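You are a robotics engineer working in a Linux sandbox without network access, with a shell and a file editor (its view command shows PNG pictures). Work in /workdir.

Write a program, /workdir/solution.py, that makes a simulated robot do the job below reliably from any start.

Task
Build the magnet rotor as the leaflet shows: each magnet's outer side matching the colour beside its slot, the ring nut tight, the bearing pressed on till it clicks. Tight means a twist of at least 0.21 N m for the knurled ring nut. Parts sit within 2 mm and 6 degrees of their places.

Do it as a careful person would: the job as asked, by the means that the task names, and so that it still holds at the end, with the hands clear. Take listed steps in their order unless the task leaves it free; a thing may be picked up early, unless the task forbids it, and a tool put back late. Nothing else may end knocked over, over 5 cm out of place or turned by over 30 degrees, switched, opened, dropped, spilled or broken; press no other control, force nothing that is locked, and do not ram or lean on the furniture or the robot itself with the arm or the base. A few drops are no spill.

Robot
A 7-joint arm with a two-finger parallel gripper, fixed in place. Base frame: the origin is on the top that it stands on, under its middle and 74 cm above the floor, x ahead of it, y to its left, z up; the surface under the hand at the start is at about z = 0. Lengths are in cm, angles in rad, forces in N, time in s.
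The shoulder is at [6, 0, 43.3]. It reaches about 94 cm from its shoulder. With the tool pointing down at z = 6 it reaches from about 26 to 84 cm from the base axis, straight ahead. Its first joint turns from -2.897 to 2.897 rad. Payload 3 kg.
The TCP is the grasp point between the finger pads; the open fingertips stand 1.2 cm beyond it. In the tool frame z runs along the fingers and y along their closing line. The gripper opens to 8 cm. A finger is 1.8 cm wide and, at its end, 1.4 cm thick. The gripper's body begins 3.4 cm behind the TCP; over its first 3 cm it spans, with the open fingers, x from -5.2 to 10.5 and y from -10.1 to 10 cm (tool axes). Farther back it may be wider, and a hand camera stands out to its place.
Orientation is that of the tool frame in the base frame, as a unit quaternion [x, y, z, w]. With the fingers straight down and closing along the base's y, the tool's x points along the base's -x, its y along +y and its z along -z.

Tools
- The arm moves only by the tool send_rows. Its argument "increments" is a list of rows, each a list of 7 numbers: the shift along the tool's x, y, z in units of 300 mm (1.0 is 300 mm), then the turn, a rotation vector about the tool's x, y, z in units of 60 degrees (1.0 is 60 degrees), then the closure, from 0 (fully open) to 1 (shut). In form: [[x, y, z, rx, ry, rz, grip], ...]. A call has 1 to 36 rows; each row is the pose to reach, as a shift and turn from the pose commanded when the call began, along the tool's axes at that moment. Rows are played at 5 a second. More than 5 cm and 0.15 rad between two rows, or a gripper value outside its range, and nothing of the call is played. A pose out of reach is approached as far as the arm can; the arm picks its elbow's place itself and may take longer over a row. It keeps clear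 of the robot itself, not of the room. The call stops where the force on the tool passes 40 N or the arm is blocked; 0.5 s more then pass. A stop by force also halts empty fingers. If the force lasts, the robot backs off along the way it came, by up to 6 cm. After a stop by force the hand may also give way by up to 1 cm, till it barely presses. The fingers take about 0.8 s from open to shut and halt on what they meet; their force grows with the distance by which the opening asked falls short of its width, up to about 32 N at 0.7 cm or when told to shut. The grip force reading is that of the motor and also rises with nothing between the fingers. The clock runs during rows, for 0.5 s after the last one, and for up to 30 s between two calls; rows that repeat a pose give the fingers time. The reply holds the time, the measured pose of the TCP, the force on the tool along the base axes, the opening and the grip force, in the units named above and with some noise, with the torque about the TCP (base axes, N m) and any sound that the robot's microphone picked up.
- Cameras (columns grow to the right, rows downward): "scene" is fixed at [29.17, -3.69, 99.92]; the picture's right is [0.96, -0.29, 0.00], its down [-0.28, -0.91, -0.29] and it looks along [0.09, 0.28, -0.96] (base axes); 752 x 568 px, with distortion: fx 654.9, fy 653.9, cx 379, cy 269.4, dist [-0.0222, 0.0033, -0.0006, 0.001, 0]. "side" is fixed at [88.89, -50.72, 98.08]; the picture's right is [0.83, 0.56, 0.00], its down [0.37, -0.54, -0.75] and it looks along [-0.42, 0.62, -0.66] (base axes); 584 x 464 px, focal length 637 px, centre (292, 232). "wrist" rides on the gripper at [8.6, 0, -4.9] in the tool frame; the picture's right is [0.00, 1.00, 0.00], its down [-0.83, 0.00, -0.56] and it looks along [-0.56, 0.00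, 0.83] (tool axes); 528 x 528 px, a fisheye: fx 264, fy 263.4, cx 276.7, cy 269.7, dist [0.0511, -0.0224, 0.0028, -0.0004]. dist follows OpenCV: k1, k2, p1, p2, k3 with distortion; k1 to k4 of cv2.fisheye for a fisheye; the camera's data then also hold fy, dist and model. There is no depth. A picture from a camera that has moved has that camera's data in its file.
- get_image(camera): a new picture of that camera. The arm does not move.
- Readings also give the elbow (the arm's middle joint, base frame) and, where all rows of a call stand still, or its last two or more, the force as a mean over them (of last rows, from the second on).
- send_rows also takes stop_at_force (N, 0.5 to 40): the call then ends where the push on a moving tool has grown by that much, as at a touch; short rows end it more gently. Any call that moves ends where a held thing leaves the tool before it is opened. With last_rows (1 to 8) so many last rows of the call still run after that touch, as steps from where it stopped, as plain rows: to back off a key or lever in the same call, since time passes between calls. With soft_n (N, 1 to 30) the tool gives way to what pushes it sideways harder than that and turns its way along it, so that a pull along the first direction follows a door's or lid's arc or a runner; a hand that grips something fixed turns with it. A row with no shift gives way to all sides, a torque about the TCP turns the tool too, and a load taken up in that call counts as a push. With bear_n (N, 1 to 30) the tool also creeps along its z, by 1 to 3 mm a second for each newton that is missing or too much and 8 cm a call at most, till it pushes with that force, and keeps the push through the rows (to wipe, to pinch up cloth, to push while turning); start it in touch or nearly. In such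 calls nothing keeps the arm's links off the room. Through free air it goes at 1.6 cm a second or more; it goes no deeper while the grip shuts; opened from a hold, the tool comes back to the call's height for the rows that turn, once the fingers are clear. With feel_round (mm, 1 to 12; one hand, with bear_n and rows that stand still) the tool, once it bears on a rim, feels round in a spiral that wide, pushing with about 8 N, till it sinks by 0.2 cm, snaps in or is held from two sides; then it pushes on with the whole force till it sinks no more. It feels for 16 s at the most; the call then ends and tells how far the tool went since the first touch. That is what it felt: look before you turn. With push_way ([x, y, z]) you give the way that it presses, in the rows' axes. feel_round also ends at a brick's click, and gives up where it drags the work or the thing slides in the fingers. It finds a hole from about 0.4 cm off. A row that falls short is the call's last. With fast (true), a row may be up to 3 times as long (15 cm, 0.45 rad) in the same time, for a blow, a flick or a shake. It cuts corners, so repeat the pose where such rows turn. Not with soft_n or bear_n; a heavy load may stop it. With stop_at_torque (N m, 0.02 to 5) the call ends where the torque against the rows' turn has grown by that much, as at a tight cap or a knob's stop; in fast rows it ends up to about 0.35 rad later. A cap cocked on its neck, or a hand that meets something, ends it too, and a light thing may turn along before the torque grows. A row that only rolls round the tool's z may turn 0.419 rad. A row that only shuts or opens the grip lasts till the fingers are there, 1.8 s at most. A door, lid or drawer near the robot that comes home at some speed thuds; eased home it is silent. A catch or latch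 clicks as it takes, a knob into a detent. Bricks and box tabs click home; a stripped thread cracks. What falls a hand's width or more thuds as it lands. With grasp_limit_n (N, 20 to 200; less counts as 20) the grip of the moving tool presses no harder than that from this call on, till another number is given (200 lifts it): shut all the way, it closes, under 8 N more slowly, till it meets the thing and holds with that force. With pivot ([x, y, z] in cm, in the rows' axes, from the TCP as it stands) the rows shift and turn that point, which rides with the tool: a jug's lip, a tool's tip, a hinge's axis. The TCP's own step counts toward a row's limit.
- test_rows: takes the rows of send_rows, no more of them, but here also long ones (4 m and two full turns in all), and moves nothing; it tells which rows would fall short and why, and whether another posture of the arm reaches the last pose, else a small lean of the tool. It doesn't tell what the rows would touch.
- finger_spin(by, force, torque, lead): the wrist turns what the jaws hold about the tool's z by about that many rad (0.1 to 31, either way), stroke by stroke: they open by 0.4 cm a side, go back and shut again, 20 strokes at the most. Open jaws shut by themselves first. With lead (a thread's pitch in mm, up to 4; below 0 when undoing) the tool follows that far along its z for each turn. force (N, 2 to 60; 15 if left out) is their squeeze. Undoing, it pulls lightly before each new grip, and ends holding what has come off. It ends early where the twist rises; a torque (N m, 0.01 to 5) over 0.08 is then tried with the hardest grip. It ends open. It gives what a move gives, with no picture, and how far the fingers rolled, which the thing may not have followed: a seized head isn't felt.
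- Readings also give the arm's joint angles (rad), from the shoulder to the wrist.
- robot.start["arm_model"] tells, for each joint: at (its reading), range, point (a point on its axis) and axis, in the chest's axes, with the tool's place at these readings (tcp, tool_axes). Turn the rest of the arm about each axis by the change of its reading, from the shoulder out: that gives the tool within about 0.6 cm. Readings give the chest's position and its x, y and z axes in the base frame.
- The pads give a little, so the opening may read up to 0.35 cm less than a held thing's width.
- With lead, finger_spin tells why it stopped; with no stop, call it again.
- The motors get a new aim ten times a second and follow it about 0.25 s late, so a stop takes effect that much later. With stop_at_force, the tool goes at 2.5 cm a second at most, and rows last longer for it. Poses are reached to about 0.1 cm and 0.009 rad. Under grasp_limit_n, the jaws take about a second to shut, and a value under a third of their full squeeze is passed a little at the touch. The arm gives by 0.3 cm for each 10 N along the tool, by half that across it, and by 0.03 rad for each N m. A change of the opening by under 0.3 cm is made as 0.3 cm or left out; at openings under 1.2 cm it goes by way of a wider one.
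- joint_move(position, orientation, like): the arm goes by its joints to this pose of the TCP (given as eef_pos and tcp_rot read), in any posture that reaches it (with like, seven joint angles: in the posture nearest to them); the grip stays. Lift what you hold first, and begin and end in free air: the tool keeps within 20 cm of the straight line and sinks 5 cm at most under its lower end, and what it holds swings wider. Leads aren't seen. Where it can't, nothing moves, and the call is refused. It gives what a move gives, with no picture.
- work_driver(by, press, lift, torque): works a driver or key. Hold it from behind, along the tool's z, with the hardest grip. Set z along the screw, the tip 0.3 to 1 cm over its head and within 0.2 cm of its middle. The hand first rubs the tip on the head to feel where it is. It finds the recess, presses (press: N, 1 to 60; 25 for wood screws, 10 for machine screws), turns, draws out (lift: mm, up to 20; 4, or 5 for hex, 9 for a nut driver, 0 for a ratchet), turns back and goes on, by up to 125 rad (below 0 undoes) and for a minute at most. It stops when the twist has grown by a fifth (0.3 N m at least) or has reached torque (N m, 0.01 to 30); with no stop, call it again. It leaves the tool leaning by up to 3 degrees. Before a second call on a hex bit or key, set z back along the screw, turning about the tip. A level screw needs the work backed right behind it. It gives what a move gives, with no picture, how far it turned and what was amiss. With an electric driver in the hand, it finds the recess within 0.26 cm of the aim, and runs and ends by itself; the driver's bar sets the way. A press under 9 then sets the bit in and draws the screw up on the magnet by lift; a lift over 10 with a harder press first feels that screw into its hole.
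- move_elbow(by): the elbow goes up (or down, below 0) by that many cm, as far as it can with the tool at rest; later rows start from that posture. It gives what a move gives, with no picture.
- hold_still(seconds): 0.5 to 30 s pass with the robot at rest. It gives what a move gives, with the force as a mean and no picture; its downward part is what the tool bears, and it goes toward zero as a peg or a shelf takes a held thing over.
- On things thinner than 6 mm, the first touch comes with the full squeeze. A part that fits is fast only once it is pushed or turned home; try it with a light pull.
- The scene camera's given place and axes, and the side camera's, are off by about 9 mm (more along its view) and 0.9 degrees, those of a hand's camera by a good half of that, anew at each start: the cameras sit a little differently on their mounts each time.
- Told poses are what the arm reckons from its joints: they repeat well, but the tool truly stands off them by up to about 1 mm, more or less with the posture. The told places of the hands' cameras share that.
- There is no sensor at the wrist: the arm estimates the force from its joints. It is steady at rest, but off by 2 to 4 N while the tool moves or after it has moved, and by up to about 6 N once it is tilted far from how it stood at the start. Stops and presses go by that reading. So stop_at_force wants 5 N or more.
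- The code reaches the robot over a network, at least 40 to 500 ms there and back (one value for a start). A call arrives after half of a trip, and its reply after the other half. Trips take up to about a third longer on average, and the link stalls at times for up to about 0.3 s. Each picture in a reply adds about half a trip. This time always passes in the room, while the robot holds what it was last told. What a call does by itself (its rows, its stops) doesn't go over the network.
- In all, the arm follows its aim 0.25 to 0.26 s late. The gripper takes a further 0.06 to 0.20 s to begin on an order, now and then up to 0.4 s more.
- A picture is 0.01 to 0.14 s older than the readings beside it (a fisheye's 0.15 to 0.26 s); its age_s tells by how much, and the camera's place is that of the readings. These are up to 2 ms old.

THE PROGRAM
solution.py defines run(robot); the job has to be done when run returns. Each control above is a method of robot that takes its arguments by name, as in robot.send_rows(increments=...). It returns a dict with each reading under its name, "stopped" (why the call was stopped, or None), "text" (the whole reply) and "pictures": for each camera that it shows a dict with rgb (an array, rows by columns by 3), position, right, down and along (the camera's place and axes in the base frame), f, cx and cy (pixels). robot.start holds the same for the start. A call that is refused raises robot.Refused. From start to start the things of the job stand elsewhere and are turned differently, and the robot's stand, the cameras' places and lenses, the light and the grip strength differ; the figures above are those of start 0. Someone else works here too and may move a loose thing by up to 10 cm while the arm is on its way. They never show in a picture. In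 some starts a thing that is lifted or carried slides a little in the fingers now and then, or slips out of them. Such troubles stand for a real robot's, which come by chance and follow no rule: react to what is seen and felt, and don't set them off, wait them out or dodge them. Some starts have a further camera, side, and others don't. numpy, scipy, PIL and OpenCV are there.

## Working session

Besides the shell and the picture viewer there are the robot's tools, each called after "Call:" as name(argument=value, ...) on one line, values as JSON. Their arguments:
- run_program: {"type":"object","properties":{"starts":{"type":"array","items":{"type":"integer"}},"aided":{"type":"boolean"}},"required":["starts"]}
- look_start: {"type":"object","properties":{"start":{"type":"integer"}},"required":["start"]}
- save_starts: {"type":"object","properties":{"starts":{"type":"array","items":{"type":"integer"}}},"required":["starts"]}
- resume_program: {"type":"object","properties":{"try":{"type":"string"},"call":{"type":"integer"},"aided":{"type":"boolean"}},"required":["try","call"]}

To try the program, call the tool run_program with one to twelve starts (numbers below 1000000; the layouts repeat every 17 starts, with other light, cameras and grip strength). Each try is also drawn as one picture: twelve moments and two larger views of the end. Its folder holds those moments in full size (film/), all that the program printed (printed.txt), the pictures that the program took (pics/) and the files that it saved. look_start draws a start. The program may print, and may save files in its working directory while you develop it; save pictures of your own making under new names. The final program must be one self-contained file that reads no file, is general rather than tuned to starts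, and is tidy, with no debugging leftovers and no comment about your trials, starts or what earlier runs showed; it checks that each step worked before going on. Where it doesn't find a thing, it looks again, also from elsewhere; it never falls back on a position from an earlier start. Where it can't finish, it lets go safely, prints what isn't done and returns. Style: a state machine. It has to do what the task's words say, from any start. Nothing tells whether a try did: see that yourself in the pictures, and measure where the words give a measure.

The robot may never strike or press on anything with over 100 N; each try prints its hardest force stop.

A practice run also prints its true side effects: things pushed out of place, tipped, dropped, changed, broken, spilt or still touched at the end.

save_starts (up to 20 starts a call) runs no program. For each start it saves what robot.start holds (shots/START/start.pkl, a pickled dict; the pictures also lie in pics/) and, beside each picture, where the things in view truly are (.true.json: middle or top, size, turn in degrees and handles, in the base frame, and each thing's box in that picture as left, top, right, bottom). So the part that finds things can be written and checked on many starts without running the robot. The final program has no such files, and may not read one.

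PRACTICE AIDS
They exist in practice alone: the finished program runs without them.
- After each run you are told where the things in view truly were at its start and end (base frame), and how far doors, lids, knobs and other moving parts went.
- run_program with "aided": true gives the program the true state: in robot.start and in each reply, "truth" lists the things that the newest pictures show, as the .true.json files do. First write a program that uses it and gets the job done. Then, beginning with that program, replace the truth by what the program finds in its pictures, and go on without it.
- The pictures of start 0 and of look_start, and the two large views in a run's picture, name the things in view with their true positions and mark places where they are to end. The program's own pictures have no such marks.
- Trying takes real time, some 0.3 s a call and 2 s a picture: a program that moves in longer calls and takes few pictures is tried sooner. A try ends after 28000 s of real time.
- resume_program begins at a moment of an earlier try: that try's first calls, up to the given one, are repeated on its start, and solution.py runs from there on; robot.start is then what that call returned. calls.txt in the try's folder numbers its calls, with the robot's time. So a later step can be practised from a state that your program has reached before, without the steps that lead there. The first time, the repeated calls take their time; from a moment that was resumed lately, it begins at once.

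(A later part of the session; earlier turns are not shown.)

```bash
cd /workdir; cat src/e_find.py src/f_bench.py
```

```text
# ---------------------------------------------------------------- finding things

def colour_layer(views, colour, points, hiding):
    """How much of the colour the views show at a grid of points, and where any of them sees the grid."""
    total, weights = np.zeros(points.shape[:2], np.float32), np.zeros(points.shape[:2], np.float32)
    for view in views:
        coarse = points[1::3, 1::3]
        nearness = (view.camera.p[2] / np.linalg.norm(coarse - view.camera.p, axis=-1) ** 3) * 1e3
        weight = np.float32(nearness * view.shows(coarse, hiding))
        weight = cv2.resize(cv2.erode(weight, None), total.shape, interpolation=cv2.INTER_NEAREST)
        total += weight * view.has_colour(points, colour)
        weights += weight
    return total / (weights + 1e-9), np.float32(weights > 0)


def candidates(kind, views, middle, half, hiding=(), count=3):
    """The places within a square on the table that have a thing's colours, each with a score from 0 to 1."""
    reach = max(np.linalg.norm(points[:, :2], axis=1).max() for _, points in kind.patches)
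    step = 0.2 if reach < 4 else 0.3 if reach < 15 else 0.7
    margin = int(reach / step) + 1
    places = grid(middle * [1, 1, 0], half + margin * step, step)
    layers = [colour_layer(views, colour, places + points[0, 2] * UP, hiding) for colour, points in kind.patches]
    bins, inner = step * (np.arange(-margin, margin + 2) - 0.5), np.s_[margin:-margin, margin:-margin]
    best = best_yaw = 0
    for yaw in np.linspace(0, kind.period, int(kind.period * reach / (2 * step)) + 1, endpoint=False):
        score = 1
        for (_, points), (layer, seen) in zip(kind.patches, layers):
            x, y, _ = upright([0, 0, 0], yaw).apply(points).T
            kernel = np.float32(np.histogram2d(y, x, bins=[bins, bins])[0] / len(points))
            score = score * (cv2.filter2D(layer, -1, kernel) / np.maximum(cv2.filter2D(seen, -1, kernel), 0.6))[inner]
        best, best_yaw = np.maximum(best, score), np.where(score > best, yaw, best_yaw)
    best = cv2.GaussianBlur(best, (3, 3), 0.5)
    peaks = np.argwhere((best == ndimage.maximum_filter(best, int(3 / step))) & (best > 0.08))
    peaks = sorted(map(tuple, peaks), key=lambda peak: -best[peak])[:count]
    return [(float(best[peak]), Thing(kind, upright(places[inner][peak], best_yaw[peak]))) for peak in peaks]


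def sightings(kind, views, middle, half, hiding=()):
    """Things of this kind that both colours and edges speak for, the likeliest first, each with a score."""
    found = []
    for score, thing in candidates(kind, views, middle, half, hiding):
        spread, yaw, z = 0.25, 0.06 * (kind.period > 0), 0.4 * (isinstance(kind, Part) and len(views) > 1)
        if kind is LEAFLET_FOOT:
            thing, spread, yaw = Thing(LEAFLET, thing.pose * LEAFLET_LEAN), 0.6, 0.03
        nearest = sorted(views, key=lambda view: (not view.shows(thing.pose.apply([[0, 0, 1]]))[0],
                                                  np.linalg.norm(view.camera.p - thing.pose.p)))[:4]
        thing, quality = fit(thing, nearest, freedom(spread, spread, z, yaw), hiding)
        found.append((score * quality, thing))
    return sorted(found, key=lambda sighting: -sighting[0])


def confusing(part, things):
    """The things, with those that may show a fallen part's colour as backdrops."""
    plain = (RACK, STAND) if part.fallen.colour.wanted else ()
    return [thing if thing.kind in plain else Backdrop(*thing) for thing in things]


def stray_places(part, views, middle, half, things):
    """Places where the views agree on a blot of a part's colour that no known thing explains, the likeliest first."""
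    colour, size = part.fallen.colour, np.linalg.norm(part.rims[:, :2], axis=1).max()
    outer, found = np.hypot(size, min(part.height / 2, 2)) + 0.8, []
    for z in (0.4, 1.6, 2.8):
        blot = Kind("blot", part.solids, patches=[(colour, ring(0.1, size / 2, z)), (~colour, ring(outer, outer + 0.5, z))])
        found += [(score, thing.pose.p + z * UP)
                  for score, thing in candidates(blot, views, middle, half, confusing(part, things))]
    places = []
    for score, place in sorted(found, key=lambda candidate: -candidate[0]):
        if score > 0.3 and all(flat_distance(place, other) > 4 for other in places):
            places.append(place)
    return places


class Silhouette:
    """A view's rays round a place: where each ends on what is known, and whether it shows a fallen part's colour."""

    def __init__(self, view, part, place, things):
        self.part, self.eye = part, view.camera.p
        reach, distance = 0.6 * np.linalg.norm(np.ptp(part.rims, axis=0)) + 1.2, np.linalg.norm(place - self.eye)
        across = Pose(place, turn(turn_between(UP, (self.eye - place) / distance)))
        targets = across.apply(grid(np.zeros(3), reach, reach / 16))
        ladder = self.eye + (targets - self.eye) * (1 + np.linspace(-reach, reach, 40) / distance)[:, None, None, None]
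        free = view.shows(ladder, things) & (ladder[..., 2] > 0)
        telling = free[0] & ndimage.binary_erosion(view.shows(ladder[0], confusing(part, things)), border_value=1)
        marked = view.has_colour(targets, part.fallen.colour) & telling
        telling &= ndimage.binary_dilation(marked, iterations=4)
        ends = np.take_along_axis(ladder, np.minimum(free.sum(axis=0), 39)[None, ..., None], axis=0)[0]
        self.ends, self.marked = ends[telling], marked[telling]

    def overlap(self, origins, axes):
        """For poses of the part, given as arrays: on how many rays it and the colour both lie, and either does."""
        eye, ends = ((points - origins[:, None]) @ axes for points in (self.eye, self.ends))
        covered = np.any([solid.blocks(eye, ends) for solid in self.part.solids], axis=0)
        return np.array([(covered & self.marked).sum(axis=1), (covered | self.marked).sum(axis=1)])


def silhouette_pose(part, views, place, things):
    """The pose near a place in which a part best fills its colour in all views, and how well, from 0 to 1."""
    silhouettes = [Silhouette(view, part, place, things) for view in views]
    chance, middle = np.random.default_rng(0), part.height * 0.4 * UP
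    centres, turns = place + chance.normal(0, 0.4, (900, 3)), Rotation.from_quat(chance.normal(size=(900, 4)))
    for spread in 0.45 * 0.75 ** np.arange(10):
        axes = turns.as_matrix()
        origins = centres - axes @ middle
        both, either = sum(silhouette.overlap(origins, axes) for silhouette in silhouettes)
        sunk = -(origins[:, 2] + (axes[:, 2] @ part.rims.T).min(axis=1))
        scores = both / (either + 1) - 0.3 * np.maximum(sunk - 0.05, 0)
        best = np.argsort(-scores)[:30]
        parents, change = np.tile(best, 14), spread * chance.normal(size=(420, 6))
        change[:30] = 0
        centres, turns = centres[parents] + change[:, :3], Rotation.from_rotvec(0.7 * change[:, 3:]) * turns[parents]
    return Pose(origins[best[0]], axes[best[0]]), float(scores[best[0]])


def settled(part):
    """The part, levelled where it is all but level."""
    if part.kind.reversible and part.pose.R[2, 2] < 0:
        part = part.reversed()
    heights = part.pose.R[2]
    steepest = np.abs(heights).argmax()
    tilt = turn_between(part.pose.R[:, steepest] * np.sign(heights[steepest]), UP)
    return part.turned(tilt) if np.linalg.norm(tilt) < 0.13 else part


def fallen_part(part, views, place, things):
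    """A part that lies anyhow near a place, or None where the views do not bear one out."""
    pose, overlap = silhouette_pose(part, views, place, things)
    if overlap < 0.4:
        return None
    thing = Thing(part, pose)
    spins = {CORE: np.arange(12) * TAU / 36, MAGNET: [0, np.pi]}.get(part, [0])
    ends = [thing, thing.reversed()] if part is CORE else [settled(thing)]
    thing = max((end.turned(spin * end.pose.R[:, 2]) for end in ends for spin in spins),
                key=lambda guess: likeness(guess, views, things, unseen=0.3))
    twists = np.vstack([freedom(0.1, 0.1, 0.1), *(pivot(thing, thing.centre, 0.05 * axis) for axis in thing.pose.R.T)])
    thing, quality = fit(thing, views, twists, things)
    return settled(thing) if quality > 0.3 else None


# ---------------------------------------------------------------- the bench and the ways over it

KEY_SEARCH = -3.6  # how far the shaft may have to be turned until its flats find the pocket

Plan = namedtuple("Plan", "cost part gap route")


class Bench:
    """Where everything is, as last seen."""

    def __init__(self):
        self.fixed = {PLATFORM.kind: PLATFORM}
        self.loose = []  # the parts that wait for their turn
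        self.rotor = []  # the parts that are mounted, in their order
        self.slots = []  # the numbers of the core's slots that are still empty

    def things(self, *but):
        return [thing for thing in [*self.fixed.values(), *self.loose, *self.rotor]
                if not any(thing is other for other in but)]

    def obstacles(self, *but):
        return surface_of(self.things(*but))

    def replace(self, old, new=None):
        for parts in (self.loose, self.rotor):
            parts[:] = [new if part is old else part for part in parts if new or part is not old]

    def base_of(self, kind):
        """The thing that a part goes into or onto."""
        return self.fixed[FIXTURE] if kind is SHAFT else self.rotor[1 if kind is MAGNET else 0]

    def seats(self, kind):
        """The poses in which a part may end."""
        base = self.base_of(kind).pose
        if kind is MAGNET:  # the even slots have red beside them, and a magnet's red side is its +x
            slot = self.slots[0]
            return [upright(base.p, base.yaw + slot * TAU / 6) * upright([SLOT_RADIUS, 0, 0], slot * np.pi)]
        place = base.p if kind is SHAFT else base.apply(SHAFT.height * UP)
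        count = 6 if kind is CORE else 12
        return [upright(place, self.fixed[FIXTURE].pose.yaw + k * TAU / count).at_height(kind.seat)
                for k in range(count)]


class Planner:
    """Chooses grips and ways that the arm can reach and that keep the hand clear of everything."""

    LEANS = (0.0, 0.2, -0.2, 0.35, -0.35, 0.5, -0.5, -0.65, -0.8)
    HOVER = 4.0

    def __init__(self, arm, bench):
        self.arm, self.bench = arm, bench

    def cheapest(self, ways, gap, obstacles, leeway, load=None):
        """Of several lists of poses, the route through the one that suits the arm best; None if none does.

        A way costs more as the hand has less room than the leeway, and as the camera turns away from the robot.
        """
        options, best = [], None
        for way in ways:
            room = self.arm.room(along(way, 3.0), gap, obstacles)
            swivel = wrap(way[0].yaw - bearing_of(self.arm.kinematics.shoulder - way[0].p))
            if room > 0.15:
                options.append((1.5 * max(0.0, 1 - room / leeway) ** 2 + 0.05 * abs(swivel), way))
        for cost, way in sorted(options, key=lambda option: option[0]):
            if best and cost >= best.cost:
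                break
            route = self.arm.route(way, gap, obstacles, load)
            if route and (best is None or cost + route.cost < best.cost):
                best = route._replace(cost=cost + route.cost)
        return best

    def view(self, place, height, swivel=0.0, aside=0.0):
        """The route to a pose that looks down on a place; swivel turns the camera away from the robot's side."""
        shoulder = self.arm.kinematics.shoulder * [1, 1, 0]
        outward = bearing_of(place - shoulder)
        yaw = outward + np.pi + swivel
        over = shoulder + np.clip(flat_distance(place, shoulder), 30, 66) * heading(outward)
        pose, obstacles = tool_pose(over + aside * heading(yaw) + height * UP, yaw), self.bench.obstacles()
        return self.arm.route([pose], 8.0, obstacles) if self.arm.room([pose], 8.0, obstacles) > 2.5 else None

    def grips(self, part, lean):
        """The tool's poses round a part at this lean, where the table leaves room for the hand."""
        lowest = FINGERTIP * np.cos(lean) + 0.9 * abs(np.sin(lean)) + 0.15
        place = part.pose.p + max(part.kind.grip, lowest) * UP
        count = 2 if part.kind is MAGNET else 24
        poses = [tool_pose(place, part.pose.yaw + k * TAU / count, lean) for k in range(count)]
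        return [pose for pose in poses if pose.apply(HAND_CORNERS)[:, 2].min() > 0.8]

    def pick(self, parts, seats):
        """The best way to take one of these parts so that it can be put on one of the seats."""
        best = None
        for lean in self.LEANS:
            for part in parts:
                if best and 1.2 * abs(lean) >= best.cost:
                    return best
                gap, obstacles = min(8.0, part.kind.width + 1.4), self.bench.obstacles(part)
                ways = [[grip.raised(self.HOVER), grip] for grip in self.grips(part, lean)]
                for group in ([way] for way in ways) if part.kind is MAGNET else [ways]:
                    route = self.cheapest(group, gap, obstacles, 1.0 if part.kind is MAGNET else 1.8)
                    onward = route and self.place(part.at(route.way[-1].inverse() * part.pose), seats, part)
                    cost = 1.2 * abs(lean) + route.cost + 0.5 * onward.cost if onward else np.inf
                    if cost < (best.cost if best else np.inf):
                        best = Plan(cost, part, gap, route)
        return best

    def descent(self, load, seat, obstacles):
        """The tool's poses with a held part over its seat, and as far down as the hand has room."""
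        kind = load.kind
        hover, low = (seat.at_height(z) * load.pose.inverse() for z in (kind.entry + 1.5, kind.rest))
        while self.arm.room([low], kind.width + 0.8, obstacles) < 0.2 and low.p[2] < hover.p[2] - 2.7:
            low = low.raised(0.15)
        turns = np.linspace(0, KEY_SEARCH, 5)[1:] if kind is SHAFT else []
        return [hover, low, *(low.turned(angle * UP, seat.p) for angle in turns)]

    def place(self, load, seats, *but):
        """The route that brings a held part down to one of its seats."""
        obstacles = self.bench.obstacles(*but)
        ways = [self.descent(load, seat, obstacles) for seat in seats]
        return self.cheapest(ways, load.kind.width + 0.8, obstacles, 0.3, load)

    def over(self, part, place, gap, yaws):
        """The route that brings the upright tool down to a place at a mounted part."""
        ways = [[tool_pose(place + height * UP, yaw) for height in (3.0, 0.5)] for yaw in yaws]
        return self.cheapest(ways, gap, self.bench.obstacles(part), 0.3)
```

```bash
cd /workdir; cat src/g_scout.py src/h_job.py
```

```text
class Scout:
    """Takes the pictures and keeps the bench up to date."""

    def __init__(self, robot, arm, bench, planner):
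        self.robot, self.arm, self.bench, self.planner = robot, arm, bench, planner
        self.mount = None  # how the hand's camera sits against its told pose

    def look(self):
        time.sleep(0.3)  # a picture is a little older than its readings
        picture = self.robot.get_image(camera="wrist")["pictures"]["wrist"]
        return View(picture, hand(self.arm.pose, self.arm.gap, []), self.mount)

    def tour(self, stations):
        """Views from those stations that the arm can get to; a station is what Planner.view takes."""
        views = []
        for station in stations:
            route = self.planner.view(*station)
            if route:
                self.arm.travel(route, self.bench.obstacles(), 8.0)
                views.append(self.look())
        return views

    def find(self, kind, views, middle, half, least=0.3):
        """The likeliest thing of this kind round a place, or None."""
        found = sightings(kind, views, middle, half, self.bench.things())
        if not found or found[0][0] < least:
            return None
        thing = found[0][1]
        return thing.at(thing.pose.at_height(0)) if thing.pose.p[2] < 0.3 else thing

    def find_fixture(self):
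        """Roughly where the fixture is: from the first pictures, or else from others."""
        views = [View(picture, hand(self.arm.pose, self.arm.gap, []) if name == "wrist" else None)
                 for name, picture in self.robot.start["pictures"].items()]
        for side in (0.0, 0.8, -0.8, 1.5, -1.5, None):
            found = [candidate for view in views
                     for candidate in candidates(FIXTURE, [view], np.array([45.0, 0, 0]), 70, [PLATFORM], 1)]
            score, fixture = max(found, key=lambda candidate: candidate[0], default=(0, None))
            if score > 0.1:
                return fixture
            if side is not None:
                views = self.tour([(50 * heading(side), HIGH)])
                views.append(View(self.robot.get_image(camera="scene")["pictures"]["scene"]))
        raise Trouble("the fixture is not to be seen")

    def calibrate(self, views, rough):
        """Finds how the camera sits on the hand, and with that the fixture's true pose."""
        found = [(score, view, fixture) for view in views
                 for score, fixture in sightings(FIXTURE, [view], rough.pose.p, 5, [PLATFORM])[:1]]
        if len(found) < 3:
            raise Trouble("the fixture does not show from near by")
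        best = max(found, key=lambda sighting: sighting[0])[2]
        fits = [(view, *fit(best.at(upright(fixture.pose.p, best.pose.yaw)), [view], freedom(0.25, 0.25, yaw=0.03)))
                for _, view, fixture in found]
        good = [(view, fixture) for view, fixture, quality in fits if quality > 0.3]
        mount, fixture, quality = fit_mount(best, good) if len(good) >= 3 else (None, None, 0)
        if quality < 0.3:
            raise Trouble("the views of the fixture do not agree")
        self.mount = mount
        for view in views:
            view.camera = view.told * mount
        return fixture

    def survey(self):
        """Maps the bench: first from above the leaflet, then from lower down."""
        bench, arm = self.bench, self.arm
        bench.fixed, bench.loose, arm.travel_height = {PLATFORM.kind: PLATFORM}, [], HIGH
        rough = self.find_fixture()
        middle = rough.pose.p
        outward = 18 * heading(bearing_of(middle - arm.kinematics.shoulder))
        high = self.tour([(middle - outward, HIGH), *((middle, HIGH, swivel) for swivel in (-1.4, 0, 1.4)),
                          (middle + outward, HIGH)])
        leaflet = self.find(LEAFLET_FOOT, high, middle, 45, 0.12)
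        if not leaflet:
            high += self.tour([(middle + 22 * heading(k * TAU / 4), HIGH, 0.7) for k in range(4)])
            leaflet = self.find(LEAFLET_FOOT, high, middle, 45, 0.12)
        if leaflet:
            bench.fixed[LEAFLET] = leaflet
        arm.travel_height = LOW
        views = high + self.tour([(middle, LOW, *side) for side in ((2.1, 4), (0.7, -6), (-0.7, 4), (-2.1, -6))])
        bench.fixed[FIXTURE] = self.calibrate(views, rough)
        if leaflet:
            bench.fixed[LEAFLET] = fit(leaflet, high, freedom(0.4, 0.4, yaw=0.02), bench.things(leaflet))[0]
        self.find_rack(views)
        for kind in (CORE, PLATE, STAND, SHAFT, BEARING, NUT):
            thing = self.find(kind, views, middle, 46)
            if thing and kind is STAND:
                bench.fixed[STAND] = thing
            elif thing:
                bench.loose.append(thing)

    def find_rack(self, views):
        """Notes the rack and its magnets; of the fixture's like sides, its x is the one along the rack."""
        bench, fixture = self.bench, self.bench.fixed[FIXTURE]
        rack = self.find(RACK, views, fixture.pose.p, 46)
        if not rack:
            raise Trouble("the rack is not to be seen")
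        yaw = rack.pose.yaw + wrap(fixture.pose.yaw - rack.pose.yaw, FIXTURE.period)
        bench.fixed.update({RACK: rack, FIXTURE: fixture.at(upright(fixture.pose.p, yaw))})
        bench.loose += self.racked_magnets(views)

    def racked_magnets(self, views):
        """The magnets that stand in the rack, each the way round that its colours tell."""
        pockets = [Thing(MAGNET, self.bench.fixed[RACK].pose * pocket) for pocket in RACK_POCKETS]
        magnets = []
        for magnet in pockets:
            others = [thing for thing in self.bench.things() + pockets if thing is not magnet]
            ways = [magnet, magnet.at(magnet.pose.turned(np.pi * UP))]
            scores = [likeness(way, views, others) for way in ways]
            if max(scores) > 0.15:
                magnets.append(ways[np.argmax(scores)])
        return magnets

    def refit(self, thing, views, twists, others):
        """A thing as the views have it, near where it was; None if the last view does not bear it out."""
        seen, quality = fit(thing, views, twists, others)
        return seen if quality > 0.25 and likeness(seen, views[-1:], others) > 0.25 else None

    def follow(self, part, views):
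        """Brings a loose part up to date; gives it, or None where it is not seen."""
        seen = self.refit(part, views, freedom(0.25, 0.25, yaw=0.04 * (part.kind.period > 0)), self.bench.things(part))
        self.bench.replace(part, seen or part)
        return seen

    def follow_base(self, kind, views):
        """Brings up to date what a part goes onto: the core may have turned, and the shaft may lean in its pocket."""
        base = self.bench.base_of(kind)
        others, top = self.bench.things(base) + self.arm.held(), base.pose.apply([[0, 0, base.kind.height]])
        if base.kind is CORE:
            seen, quality = fit(base, views, freedom(0.1, 0.1, yaw=0.04), others)
        elif base.kind is SHAFT and views[-1].shows(top, others)[0]:
            seen, quality = fit(base, views, np.eye(6)[3:5] * 0.008, others)
        else:
            return
        if quality > 0.3:
            self.bench.replace(base, seen)

    def follow_load(self, view):
        """Brings the held part's place in the fingers up to date; tells whether it is seen there."""
        arm = self.arm
        part, = arm.held()
        seen = self.refit(part, [view], freedom(0.1, 0.1, yaw=0.03 * (part.kind is CORE)), self.bench.things())
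        if seen:
            arm.load = seen.at(arm.pose.inverse() * seen.pose)
        return seen is not None

    def height_on_rotor(self, part, views):
        """How high the foot of a mounted part is; None where the views do not show the part."""
        kind, others = part.kind, self.bench.things(part)
        if kind is MAGNET:  # its top lies a little under the core's, and shows all the same
            part = part.at(self.bench.seats(MAGNET)[0])
            others = [other.at(other.pose.raised(-0.15)) if other.kind is CORE else other for other in others]
        trials = [part.at(part.pose.at_height(z)) for z in np.arange(kind.seat, kind.entry, 0.15)]
        scores = [likeness(trial, views, others) - 0.2 * min(trial.pose.p[2] - kind.seat, 0.6) for trial in trials]
        seen = trials[np.argmax(scores)]
        if max(scores) < 0.3:
            return None
        if kind is not MAGNET:
            seen = self.refit(seen, views, freedom(0.1, 0.1, 0.2, 0.04 * (kind is CORE)), others)
        if seen:
            self.bench.replace(self.bench.rotor[-1], seen.at(seen.pose.at_height(kind.seat)))
        return seen and seen.pose.p[2]

    def slot_is_empty(self, views):
        """Tells whether the mouth of the slot that is next looks black."""
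        mouth = self.bench.seats(MAGNET)[0].apply(lattice([-0.1, 0, 0.1], np.linspace(-0.6, 0.6, 7), 3))
        hiding = [self.bench.rotor[0], *self.arm.held()]
        black = np.concatenate([(view.has_colour(mouth, BLACK) & view.has_colour(mouth, ~BLUE)
                                 & view.has_colour(mouth, ~RED))[view.shows(mouth, hiding)] for view in views])
        return black.sum() >= 0.6 * len(black)

    def search(self, kind, place):
        """Looks for a loose part: round the place where it was last, then all over the bench."""
        middle = self.bench.fixed[FIXTURE].pose.p
        near = [(place, LOW, swivel, -3) for swivel in (-1.0, 1.0)]
        wide = [(middle + 20 * heading(k * TAU / 5), LOW + 8, (-1) ** k) for k in range(5)]
        views = []
        for stations, centre, half in ((near, place, 15), (wide, middle, 55)):
            views += self.tour(stations)
            part = views and self.find(kind, views, centre, half)
            if part:
                self.bench.loose.append(part)
                return
        raise Trouble("it is not to be found")


# ---------------------------------------------------------------- the job

class Job:
    """The state machine: each state does one step, checks it, and gives the state to go on with."""

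    PATIENCE = 8  # how many troubles one part may give
    TWIST = 0.3  # N m; tight is 0.21

    def __init__(self, robot):
        self.arm, self.bench = Arm(robot), Bench()
        self.planner = Planner(self.arm, self.bench)
        self.scout = Scout(robot, self.arm, self.bench, self.planner)
        self.done = 0  # how many parts are checked to be home
        self.surveyed = self.fastened = False
        self.troubles = 0
        self.plan = self.descent = self.last_place = None

    @property
    def kind(self):
        return ORDER[self.done]

    def run(self):
        state = self.survey
        while state:
            try:
                state = state()
            except Trouble as trouble:
                print(f"{state.__name__}: {trouble}")
                self.troubles += 1
                state = self.recover if self.troubles <= self.PATIENCE else self.give_up

    def survey(self):
        self.scout.survey()
        self.surveyed, self.last_place = True, self.bench.fixed[FIXTURE].pose.p
        return self.choose

    def choose(self):
        """Picks the next part and the way to take it."""
        parts = [part for part in self.bench.loose if part.kind is self.kind]
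        if not parts:
            return self.search
        self.plan = self.planner.pick(parts, self.bench.seats(self.kind))
        if not self.plan:
            for part in parts:
                self.lose(part)
            raise Trouble(f"the hand can't get at the {self.kind.name}")
        return self.approach

    def lose(self, part):
        self.bench.replace(part)
        self.last_place = part.pose.p * [1, 1, 0]

    def search(self):
        self.scout.search(self.kind, self.last_place)
        return self.choose

    def approach(self):
        """Comes down over the part, and makes sure on the way that it is still there."""
        arm, (_, planned, gap, route) = self.arm, self.plan
        arm.travel(route, self.bench.obstacles(), gap)
        part, views = planned, []
        for pose in route.way[:2]:
            if not arm.is_at(pose):
                arm.move(pose, rest=1)
            views.append(self.scout.look())
            seen = self.scout.follow(part, views)
            if not seen:
                self.lose(part)
                raise Trouble(f"the {part.kind.name} is not where it was")
            part = seen
            if flat_distance(part.pose.p, planned.pose.p) > 0.5:
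                return self.choose
        shift = part.pose * planned.pose.inverse()
        self.plan = self.plan._replace(part=part, route=route._replace(way=[shift * pose for pose in route.way]))
        return self.grasp

    def grasp(self):
        arm, part, grip = self.arm, self.plan.part, self.plan.route.way[-1]
        arm.place_exactly(grip.raised(Planner.HOVER - 1.5), within=0.05)
        if arm.touch(grip, 8, 0.4) and arm.pose.p[2] > grip.p[2] + 0.25:
            raise Trouble(f"the fingers met something at the {part.kind.name}")
        arm.place_exactly(grip, within=0.05)
        arm.send([arm.aim] * 7, 0.0)
        if not arm.grips(part.kind):
            arm.set_gap(self.plan.gap)
            raise Trouble(f"the fingers did not close on the {part.kind.name}")
        self.bench.replace(part)
        arm.take(part)
        self.scout.look()
        arm.move(arm.aim.raised(2.0), step=0.6)
        return self.carry

    def carry(self):
        """Brings the part over its seat, and measures both in one picture."""
        arm, bench, kind = self.arm, self.bench, self.kind
        route = self.planner.place(arm.load, bench.seats(kind))
        if not route:
            raise Trouble(f"the {kind.name} can't be brought to its seat")
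        arm.travel(route, bench.obstacles())
        seen = self.scout.follow_load(self.scout.look())
        arm.move(route.way[1], rest=1)
        view = self.scout.look()
        if not (arm.grips(kind) and (seen if kind is MAGNET else self.scout.follow_load(view))):
            raise Trouble(f"the {kind.name} is not in the fingers as it was taken")
        self.scout.follow_base(kind, [view])
        if kind is MAGNET and not self.scout.slot_is_empty([view]):
            raise Trouble("the slot is not empty")
        held, = arm.held()
        seat = min(bench.seats(kind), key=lambda seat: abs(wrap(seat.yaw - held.pose.yaw)))
        self.plan = self.plan._replace(part=held.at(seat))
        self.descent = self.planner.descent(arm.load, seat, bench.obstacles())
        return self.mount

    def mount(self):
        """Lowers the part onto the rotor, and lets go once it is guided."""
        arm, part, (hover, low, *_) = self.arm, self.plan.part, self.descent
        rim = hover.p[2] - 1.5
        if part.kind is SHAFT:
            self.key_in(low, rim)
        else:
            self.slide_on(low, rim)
        if arm.pose.p[2] > rim - 1.0:
            raise Trouble(f"the {part.kind.name} does not go on")
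        arm.load = None
        self.bench.rotor.append(part)
        arm.set_gap(part.kind.width + 0.8)
        return self.inspect

    def slide_on(self, low, rim):
        """Goes down; where the part meets the rim, it hops a little aside and tries again."""
        arm, hop = self.arm, 0.11 if self.kind is MAGNET else 0.16
        for forward, aside in ((0, 0), (-1, 0), (1, 0), (0, 1), (0, -1), (-2, 0), (2, 0)):
            goal = low.moved(hop * (forward * heading(low.yaw) + aside * heading(low.yaw + TAU / 4)))
            arm.place_exactly(goal.at_height(rim + 0.5))
            arm.touch(goal, 8)
            if self.kind is not MAGNET and arm.pose.p[2] > rim - 0.5:
                arm.bear_down(10, feel_round=3)
            if arm.pose.p[2] < rim - 0.5:
                break
            arm.move(arm.aim.at_height(rim + 0.5), step=0.5)
        if low.p[2] + 0.5 < arm.pose.p[2] < rim - 0.5:
            arm.bear_down(6, feel_round=2)

    def key_in(self, low, rim):
        """Turns the shaft on the fixture, the way that the nut will, until its flats drop into the pocket."""
        arm, axis = self.arm, self.plan.part.pose.p
        arm.place_exactly(low.at_height(rim + 0.5))
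        arm.touch(low, 8)
        for angles in np.split(np.linspace(0, KEY_SEARCH, 91)[1:], 10):
            if arm.pose.p[2] < rim - 0.4:
                break
            arm.bear_down(4, [low.turned(angle * UP, axis).at_height(arm.aim.p[2]) for angle in angles])
        for force in (6, 6, 10):
            if arm.pose.p[2] > low.p[2] + 0.15:
                arm.bear_down(force)

    def inspect(self):
        """Looks whether the last part is on the rotor, and how far down."""
        scout, kind = self.scout, self.kind
        views = self.views_of(self.bench.rotor[-1])
        scout.follow_base(kind, views)
        height = scout.height_on_rotor(self.bench.rotor[-1], views)
        if height is None:
            if kind is not MAGNET or scout.slot_is_empty(views):
                self.lose(self.bench.rotor[-1])
            raise Trouble(f"the {kind.name} does not show on the rotor")
        if kind is NUT and not self.fastened:
            return self.tighten
        if (kind is BEARING and not self.fastened) or height > kind.seat + 0.25:
            return self.press
        return self.accept

    def views_of(self, part):
        """A slanted and a steep view of a mounted part."""
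        arm = self.arm
        if flat_distance(arm.aim.p, part.pose.p) > 2.0:
            self.go_over(part, LOW - 3, part.kind.width + 0.8)
        arm.move(arm.aim.at_height(max(14.0, part.pose.p[2] + part.kind.height + 3.5)), step=1.5, rest=1)
        slanted, above = self.scout.look(), arm.aim.at_height(LOW + 0.5)
        back = above.moved(-3.5 * heading(above.yaw))
        arm.move(above if arm.kinematics.follow(along([arm.aim, back]), arm.joints) is None else back, rest=1)
        return [slanted, self.scout.look()]

    def go_over(self, part, height, gap, turning=0.0):
        """Brings the upright tool over a mounted part, to just above this height."""
        yaws = part.pose.yaw + (np.array([0, np.pi]) if part.kind is MAGNET else np.arange(12) * TAU / 12)
        place = part.pose.p if part.kind is MAGNET else self.bench.seats(NUT)[0].p
        route = self.planner.over(part, upright(place).at_height(height).p, gap, yaws)
        if not route:
            raise Trouble(f"the hand can't get at the {part.kind.name}")
        self.arm.travel(route, self.bench.obstacles(), gap)
        self.arm.move(route.way[1])
        return route.way[2].at_height(height)

    def tighten(self):
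        """Screws the nut down until the twist has risen."""
        arm, nut = self.arm, self.bench.rotor[-1]
        grip = self.go_over(nut, NUT.rest + NUT.grip, NUT.width + 1.4)
        arm.place_exactly(grip.raised(2.0))
        if arm.touch(grip, 8) and arm.pose.p[2] > grip.p[2] + 0.25:
            raise Trouble("the fingers met something at the ring nut")
        for _ in range(5):
            stopped = arm.call("finger_spin", by=25, force=15, torque=self.TWIST, lead=1.0)
            arm.gap_asked = max(arm.gap, NUT.width + 1.0)
            if stopped:
                break
        self.fastened = "rose to the torque" in (stopped or "")
        if not self.fastened:
            raise Trouble(f"the ring nut did not come tight: {stopped}")
        return self.inspect

    def press(self):
        """Pushes the part home with the fingertips; the bearing till it clicks."""
        arm, part, kind = self.arm, self.bench.rotor[-1], self.kind
        home = kind.seat + kind.height + FINGERTIP
        gap = {MAGNET: 0.0, BEARING: 1.45}.get(kind, 2.2)
        goal = self.go_over(part, max(home, SHAFT.seat + SHAFT.height + FINGERTIP - 1.0), gap)
        arm.place_exactly(arm.aim)
        arm.touch(goal.at_height(home - 0.3), 8)
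        arm.sounds.clear()
        for force in (12, 18, 24, 30) if kind is BEARING else (10,):
            arm.bear_down(force, [goal.at_height(arm.aim.p[2])] * 8)
            if arm.sounds:
                break
        self.fastened = any(word in sound for sound in arm.sounds for word in ("snap", "click"))
        reached = arm.pose.p[2]
        arm.move(arm.aim.raised(1.5), step=0.5)
        if kind is not BEARING and reached < home + 0.2:
            return self.accept
        if not self.fastened:
            raise Trouble(f"the {kind.name} does not go home")
        return self.inspect

    def accept(self):
        bench = self.bench
        if self.kind is CORE:  # the slots that point along the arm's reach leave it the least choice: they go first
            core = bench.rotor[-1].pose
            outward = bearing_of(core.p - self.arm.kinematics.shoulder)
            bench.slots = sorted(range(6), key=lambda slot: -abs(np.cos(core.yaw + slot * TAU / 6 - outward)))
        elif self.kind is MAGNET:
            bench.slots.pop(0)
        self.done, self.troubles, self.fastened = self.done + 1, 0, False
        return self.choose if self.done < len(ORDER) else self.finish

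    def recover(self):
        """Backs off, and takes the job up where the hand and the bench now stand."""
        arm = self.arm
        arm.aim = arm.pose
        if arm.load and not arm.grips(arm.load.kind):
            self.lose(*arm.held())
            arm.load = None
        arm.leave()
        if not self.surveyed:
            return self.survey
        if self.done == len(ORDER):
            return self.finish
        if arm.load:
            return self.carry
        return self.inspect if len(self.bench.rotor) > self.done else self.choose

    def finish(self):
        self.arm.leave()
        self.arm.move(self.arm.aim.at_height(max(self.arm.aim.p[2], LOW + 6)))
        print("The rotor is built.")

    def give_up(self):
        print("Not done:", ", ".join(kind.name for kind in ORDER[self.done:]))
        try:
            self.arm.leave()
        except Trouble as trouble:
            print(f"The hand could not be drawn back: {trouble}")


def run(robot):
    Job(robot).run()
```

```bash
cd /workdir; cat dev/log.py dev/show.sh dev/vis.py dev/fake.py dev/t9.py dev/t13.py dev/stats.py; ls runs
```

```text
# ================================================================ development logging (not part of the solution)
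import pickle, sys, traceback
np.set_printoptions(precision=2, suppress=True, linewidth=200)
LOG = open('log.txt', 'w'); SHOTS = []; CTX = {}
def say(*a): print(*a, file=LOG, flush=True)
def _true(kind, near):
    w = kind.name.split()[-1]
    c = [t for t in CTX.get('truth') or [] if t['name'].split()[-1] == w]
    return min(c, key=lambda t: np.linalg.norm(np.array(t['centre']) - near)) if c else None
def _err(thing):
    c = thing.pose.apply([0, 0, thing.kind.height / 2]); t = _true(thing.kind, c)
    if not t: return f'at {thing.pose.p} yaw {np.degrees(thing.pose.yaw):.0f}'
    return f"at {thing.pose.p} err {c - t['centre']} dyaw {np.degrees(wrap(thing.pose.yaw - np.radians(t['yaw']), thing.kind.period or 1e-9)):.0f} tilt {t.get('tilt')}"
class _Robot:
    def __init__(s, r): s.r = r; s.start = r.start; s.Refused = r.Refused; s.n = 0
    def __getattr__(s, name):
        def f(**k):
            s.n += 1
            try: r = getattr(s.r, name)(**k)
            except s.Refused as e: say(f'    #{s.n} {name} REFUSED {e}'); raise
            if name == 'get_image': CTX['truth'] = r.get('truth'); CTX['pic'] = r['pictures'].get('wrist')
            o = {a: b for a, b in k.items() if a not in ('increments', 'position', 'orientation', 'like', 'push_way', 'camera')}
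            if o or r.get('stopped') or r.get('heard'):
                say(f"    #{s.n} t{r['time']:.0f} {name} {o} p {r['eef_pos']} F {r['ft_force']} gap {r['finger_gap']}", *[f'{a}: {str(r[a])[:150]}' for a in ('stopped', 'heard', 'fingers rolled') if r.get(a)])
            return r
        return f
_look = Scout.look
def look(self):
    v = _look(self); j = CTX['job']
    SHOTS.append(dict(tag=f"{CTX['state']} {ORDER[min(j.done, 10)].name} {j.done}", pic=CTX['pic'], tool=tuple(self.arm.pose), gap=self.arm.gap, truth=CTX['truth'], mount=self.mount and tuple(self.mount), call=self.robot.n,
                      things=[(t.kind.name, tuple(t.pose)) for t in self.bench.things()], held=[(t.kind.name, tuple(t.pose)) for t in self.arm.held()]))
    say(f'  shot {len(SHOTS) - 1} call {self.robot.n}')
    for h in self.arm.held():
        c = h.pose.apply([0, 0, h.kind.height / 2]); t = _true(h.kind, c)
        if t: say('  INHAND', h.kind.name, 'true', self.arm.pose.inverse().apply(t['centre']), 'tilt', t.get('tilt'), 'model', self.arm.pose.inverse().apply(c), 'gap', self.arm.gap)
    return v
Scout.look = look
_refit = Scout.refit
def refit(self, thing, views, twists, others):
    seen, q = fit(thing, views, twists, others); l = likeness(seen, views[-1:], others); r = _refit(self, thing, views, twists, others)
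    say(f'  refit {thing.kind.name} n{len(views)} q {q:.2f} like {l:.2f} moved {seen.pose.apply([0,0,seen.kind.height]) - thing.pose.apply([0,0,thing.kind.height])}', _err(seen), '' if r else 'REJECTED')
    return r
Scout.refit = refit
_fb = Scout.follow_base
def follow_base(self, kind, views):
    a = self.bench.base_of(kind); _fb(self, kind, views); b = self.bench.base_of(kind); top = [0, 0, a.kind.height]
    if kind is not SHAFT: say(f'  base {a.kind.name} n{len(views)} top {b.pose.apply(top)} moved {b.pose.apply(top) - a.pose.apply(top)}', _err(b), 'KEPT' if a is b else '')
Scout.follow_base = follow_base
_hr = Scout.height_on_rotor
def hr(self, part, views):
    h = _hr(self, part, views); say('  height', h, _err(part)); return h
Scout.height_on_rotor = hr
_sightings = sightings
def sightings(kind, views, *a):
    r = _sightings(kind, views, *a)
    say(f'  sightings {kind.name} n{len(views)}', [round(s, 2) for s, _ in r], _err(r[0][1]) if r else '')
    return r
def _wrap(name):
    f = getattr(Job, name)
    def g(self):
        CTX['state'] = name; p = self.arm.pose
        say(f"[{name}] {ORDER[min(self.done, 10)].name} {self.done} t{self.arm.reply['time']:.0f} cpu{time.process_time():.0f} call {self.scout.robot.n} p {p.p} yaw {np.degrees(p.yaw):.0f} lean {-p.R[2, 0]:.2f} gap {self.arm.gap}")
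        try: return f(self)
        except Trouble as e: say('  TROUBLE', e); print(f'  ({self.done}) ', end=''); raise
    g.__name__ = name; setattr(Job, name, g)
for _n in STATES: _wrap(_n)
def run(robot):
    job = CTX['job'] = Job(_Robot(robot))
    try:
        if 'prepare' in globals(): prepare(job)
        job.run()
    except Exception: traceback.print_exc(file=sys.stdout)
    finally: pickle.dump(dict(shots=SHOTS, truth=CTX.get('truth'), start=robot.start.get('pictures')), open('shots.pkl', 'wb'))
    print('time', job.arm.reply['time'])
#!/bin/bash
# show.sh run from-pattern lines
f=$(ls -d /workdir/runs/$1 /workdir/runs/$1* 2>/dev/null|head -1)/log.txt
sed -n "/$2/,\$p" $f | grep -v "^\[choose\|^\[accept\|^\[recover" | sed -e "s/stopped: stopped in row/STOP/; s/: the force on the tool changed.*/ force/; s/send_rows //; s/{'stop_at_force': 8}/touch/; s/; the commanded.*//; s/ cpu[0-9]*//; s/dyaw -\?0 tilt 0//; s/  */ /g" | awk '/^ shot/{printf "s%s",$2; next} {print}' | cut -c1-170 | head -${3:-60}
import sys,pickle,json,glob,time
def build(*names):
    exec(''.join(open(f'/workdir/src/{n}').read() for n in names),globals())
def nominal_tool(pic):
    cam=View(pic).told
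    Rn=np.array([[0,1,0],[-0.8268,0,-0.5625],[-0.5625,0,0.8268]]).T
    return cam*Pose(np.array([8.6,0,-4.9]),Rotation.from_matrix(Rn).as_matrix()).inverse()
def draw(view,things,half=70,sc=3,gain=1.4,others=(),centre=None):
    c=view.project(things[0].pose.apply([0,0,things[0].kind.height/2]) if centre is None else centre)
    x0,y0=c-half; n=int(2*half*sc)
    g=np.arange(n)/sc; X,Y=np.meshgrid(g+x0,g+y0)
    im=np.clip(cv2.remap(view.image,X.astype(np.float32),Y.astype(np.float32),cv2.INTER_CUBIC)*gain,0,255).astype(np.uint8)
    for t in things:
        o=Outline(view,t,[u for u in [*things,*others] if u is not t])
        if not len(o.edges): continue
        o.snap(t.pose,1.5); ag=o.agreement(t.pose)
        for p,a in zip(o.drawn(t.pose),ag):
            cv2.circle(im,tuple(((p-[x0,y0])*sc*16).astype(int)),12,(0,255,0) if a>0.3 else (255,0,255),-1,cv2.LINE_AA,4)
    return im
def sheet(ims,cols=4,size=390,out='/workdir/pics/a.png'):
    ims=[cv2.resize(i,(size,size),interpolation=cv2.INTER_AREA) if size else i for i in ims]
    while len(ims)%cols: ims.append(ims[0]*0)
    cv2.imwrite(out,np.vstack([np.hstack(ims[i:i+cols]) for i in range(0,len(ims),cols)])[:,:,::-1])
def shots(run):
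    D=pickle.load(open(glob.glob(f'/workdir/runs/{run}/shots.pkl')[0],'rb'))
    for s in D['shots']:
        s['view']=View(s['pic'],hand(Pose(*s['tool']),s['gap'],[]))
    D['by']=lambda tag:[s['view'] for s in D['shots'] if s['tag'].startswith(tag)]
    return D
def wire(view,things,sc=1.0,gain=1.5):
    im=np.clip(cv2.resize(view.image,None,fx=sc,fy=sc,interpolation=cv2.INTER_CUBIC)*gain,0,255).astype(np.uint8)
    for t in things:
        o=Outline(view,t)
        for p in o.drawn(t.pose)[::2]: cv2.circle(im,tuple((((p+.5)*sc-.5)*16).astype(int)),8,(0,255,0),-1,cv2.LINE_AA,4)
    return im
def true_things(D):
    o={}
    mags=sorted([t for t in D['truth'] if 'magnet' in t['name']],key=lambda t:np.hypot(*t['centre'][:2]))
    c=np.array(mags[0]['centre']); P=upright([c[0],c[1],0],bearing_of(np.array(mags[-1]['centre'])-c))
    o={'fixture':Thing(FIXTURE,P*upright([-15,3,0])),'rack':Thing(RACK,P*upright([8,0,0])),'stand':Thing(STAND,P*upright([-30,12,0]))}
    K={'shaft':SHAFT,'core':CORE,'plate':PLATE,'nut':NUT,'bearing':BEARING}
    for i,t in enumerate(mags): o[f'magnet{i}']=Thing(MAGNET,upright([*t['centre'][:2],0.4],np.radians(t['yaw'])))
    for t in D['truth']:
        n=t['name'].split()[-1]; p=upright([*t['centre'][:2],t['foot_top_z'][0]],np.radians(t['yaw']))
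        if n=='leaflet': o[n]=Thing(LEAFLET,p*upright([0,-9.65,0])*LEAFLET_LEAN)
        if n in K: o[n]=Thing(K[n],p)
    return o
def calib(D,views,F):
    S=[]
    for v in views:
        v.camera=v.told
        c=candidates(FIXTURE,[v],F.pose.p,3)
        if c:
            t,q=fit(c[0][1].at(upright(c[0][1].pose.p,F.pose.yaw)),[v],freedom(0.25,0.25,yaw=0.03))
            if q>0.3: S.append((v,t))
    m,f,q=fit_mount(F,S)
    for s in D['shots']: s['view'].camera=s['view'].told*m
    return m,f,q,len(S)
VISION=('a_head.py','b_shapes.py','b_things.py','d_view.py','e_find.py')
ALL=('a_head.py','b_shapes.py','b_things.py','c_arm.py','d_view.py','e_find.py','f_bench.py','g_scout.py','h_job.py')
def load(run):
    D=pickle.load(open((glob.glob(f'/workdir/runs/{run}/shots.pkl') or glob.glob(f'/workdir/runs/{run}*/shots.pkl'))[0],'rb')); K={k.name:k for k in (*ORDER,FIXTURE,RACK,STAND,LEAFLET,PLATFORM.kind)}
    m=D['shots'][-1]['mount']
    for s in D['shots']:
        s['view']=View(s['pic'],hand(Pose(*s['tool']),s['gap'],[]),m and Pose(*m)); s['tool']=Pose(*s['tool'])
        s['things']=[Thing(K[n],Pose(*p)) for n,p in s['things']]; s['held']=[Thing(K[n],Pose(*p)) for n,p in s['held']]
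    return D['shots']
def crop(view,centre,half=50,sc=4,gain=1.5):
    x0,y0=view.project(np.array(centre,float))-half; g=np.arange(int(2*half*sc))/sc; X,Y=np.meshgrid(g+x0,g+y0)
    return np.clip(cv2.remap(view.image,X.astype(np.float32),Y.astype(np.float32),cv2.INTER_CUBIC)*gain,0,255).astype(np.uint8)
exec(open('/workdir/dev/vis.py').read()); build(*ALL); np.set_printoptions(precision=2,suppress=True,linewidth=220)
class Fake:
    class Refused(Exception): pass
    def __init__(s,k):
        s.start=pickle.load(open(f'/workdir/shots/{k}/start.pkl','rb')); s.K=Kinematics(s.start); s.q=np.array(s.start['joint angles']); s.gap=8.0
        s.pose=Pose(np.array(s.start['eef_pos']),Rotation.from_quat(s.start['tcp_rot']).as_matrix()); T={}
        for f in glob.glob(f'/workdir/shots/{k}/pics/*.true.json'):
            j=json.load(open(f)); j=j if isinstance(j,list) else j['things']
            for t in j: T[(t['name'],tuple(np.round(t['centre'][:2])))]=t
        s.things=true_things(dict(truth=list(T.values())))
    def reply(s): return {'eef_pos':s.pose.p,'tcp_rot':Rotation.from_matrix(s.pose.R).as_quat(),'joint angles':s.q,'finger_gap':s.gap,'stopped':None}
    def send_rows(s,increments,**k):
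        p0=s.pose
        for r in np.array(increments):
            p=p0*Pose(r[:3]*30,turn(r[3:6]*TAU/6)); q=s.K.solve(p,s.q)
            if q is None: break
            s.q,s.pose,s.gap=q,p,8*(1-r[6])
        return s.reply()
    def joint_move(s,position,orientation,like):
        s.pose=Pose(np.array(position),Rotation.from_quat(orientation).as_matrix()); s.q=np.array(like); return s.reply()
def setup(k):
    r=Fake(k); a=Arm(r); a.travel_height=LOW; b=Bench(); p=Planner(a,b)
    for t in r.things.values():
        if isinstance(t.kind,Part): b.loose.append(t)
        else: b.fixed[t.kind]=t
    return r,a,b,p
exec(open('/workdir/dev/vis.py').read())
build('a_head.py','b_shapes.py','b_things.py','c_arm.py','d_view.py','e_find.py','f_bench.py')
class R:
    class Refused(Exception): pass
def layout(k):
    r=R(); r.start=pickle.load(open(f'/workdir/shots/{k}/start.pkl','rb')); T={}
    for f in glob.glob(f'/workdir/shots/{k}/pics/*.true.json'):
        j=json.load(open(f)); j=j if isinstance(j,list) else j['things']
        for t in j: T[(t['name'],tuple(np.round(t['centre'][:2])))]=t
    return r,true_things(dict(truth=list(T.values())))
if __name__=='__main__':
  for k in map(int,sys.argv[1:]):
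    r,T=layout(k); a=Arm(r); a.travel_height=LOW; b=Bench(); p=Planner(a,b); t0=time.time()
    for t in T.values():
        if isinstance(t.kind,Part): b.loose.append(t)
        else: b.fixed[t.kind]=t
    out=[]
    for kind in ORDER:
        if kind is MAGNET and len(b.rotor)==2:
            c=b.rotor[1].pose; rad=bearing_of(c.p-a.kinematics.shoulder)
            b.slots=sorted(range(6),key=lambda s:-abs(np.cos(c.yaw+s*TAU/6-rad)))
        parts=[t for t in b.loose if t.kind is kind]
        if not parts: out.append(kind.name[:2]+' absent'); 
        pl=p.pick(parts,b.seats(kind))
        if pl is None: out.append(kind.name[:2]+' NONE')
        else:
            g=pl.route.way[-1]; out.append(f"{kind.name[:2]} {pl.cost:.1f}/{np.arcsin(np.clip(-g.R[2,0],-1,1)):.2f}".replace('/0.00','').replace('/-0.00','')); b.replace(pl.part)
        b.rotor.append(Thing(kind,b.seats(kind)[0]))
        if kind is MAGNET: b.slots.pop(0)
    print(k,len(T),' '.join(out),f'{time.time()-t0:.0f}s',flush=True)
exec(open('/workdir/dev/vis.py').read()); build(*ALL); np.set_printoptions(precision=2,suppress=True,linewidth=220)
ims=[]
def test(run,kind,idx,mid,drop=None):
    S=load(run); V=[S[i]['view'] for i in idx]; th=[t for t in S[idx[0]]['things'] if not (drop and t.kind is kind)]
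    t0=time.time(); P=stray_places(kind,V,np.array(mid,float),22,th); t1=time.time(); print(run,'places',P,f'{t1-t0:.1f}s')
    for p in P[:2]:
        pose,ov=silhouette_pose(kind,V,p,th); t2=time.time(); f=fallen_part(kind,V,p,th); print('  ',p,f'ov {ov:.2f} {t2-t1:.1f}s',Thing(kind,pose).centre,pose.R[2],f and (f.centre,f.pose.R[2],round(f.lowest,2),round(fit(f,V,freedom(.01,.01),th)[1],2)))
        for v in V[:4]: ims.append(draw(v,[f or Thing(kind,pose)],45 if kind is not MAGNET else 30,4,1.4,th))
if __name__=='__main__':
    S=load('015_start11'); test('015_start11',MAGNET,[i for i,s in enumerate(S) if s['tag']=='search magnet 7'][:4],[57,44,0])
    test('015_start7',CORE,[21,22,23,26],[33,20,0])
    test('015_start13',BEARING,[94,95],[68,42,0])
    sheet(ims,4,300)
import re,glob,sys,collections,numpy as np
np.set_printoptions(precision=2,suppress=True,linewidth=220)
R=collections.defaultdict(list); M=collections.defaultdict(list); H=collections.defaultdict(list); P=[]
for f in sorted(sum((glob.glob(f'/workdir/runs/{a}_*/log.txt') for a in sys.argv[1:]),[])):
    st=None; n=0
    for l in open(f):
        m=re.match(r'\[(\w+)\] ([a-z ]+) \d',l)
        if m:
            if st and st[0]=='mount': M[st[1]].append(cur)
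            if st and st[0]=='press': P.append((f.split('/')[-2][4:],st[1],cur))
            st=m.groups(); n=0; cur=''
        m=re.match(r'  refit (.*) n\d q (\S+) like (\S+) .*?(?:err \[(.*?)\]|$)',l)
        if m: R[st[0],m[1],n].append([float(m[2]),float(m[3]),*(map(float,m[4].split()) if m[4] else [0,0,0]),'REJ' in l]); n+=1
        if 'stop_at_force' in l: cur+='t'
        elif 'feel_round' in l: cur+='f'
        elif 'bear_n' in l: cur+='b'
        if 'heard' in l: cur+='('+l.split('heard: ')[1].strip()+')'
        m=re.match(r'  height (\S+)',l)
        if m: H[st[1]].append(m[1][:4])
for k,v in R.items():
    v=np.array(v); g=v[v[:,5]==0]
    if len(g): print(k,len(v),'rej',int(v[:,5].sum()),'q',np.percentile(g[:,0],[0,10,50]),'like',np.percentile(g[:,1],[0,10,50]),'exy',np.percentile(np.hypot(g[:,2],g[:,3]),[50,90,100]),'ez',np.percentile(g[:,4],[0,50,100]))
for k,v in M.items():
    if k!='shaft': print('mount',k,dict(collections.Counter(v)))
for k,v in H.items(): print('height',k,dict(collections.Counter(x[:3] if k!='bearing' else x for x in v)))
print(P)
002_start0
003_start10
004_start0
005_start10
006_start10
007_start10
008_start10
009_start10
010_start10
011_start10
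012_start0
012_start15
013_start10
014_start1
014_start10
015_start0
015_start11
015_start12
015_start13
015_start2
015_start3
015_start4
015_start5
015_start6
015_start7
015_start8
015_start9
016_start8
```

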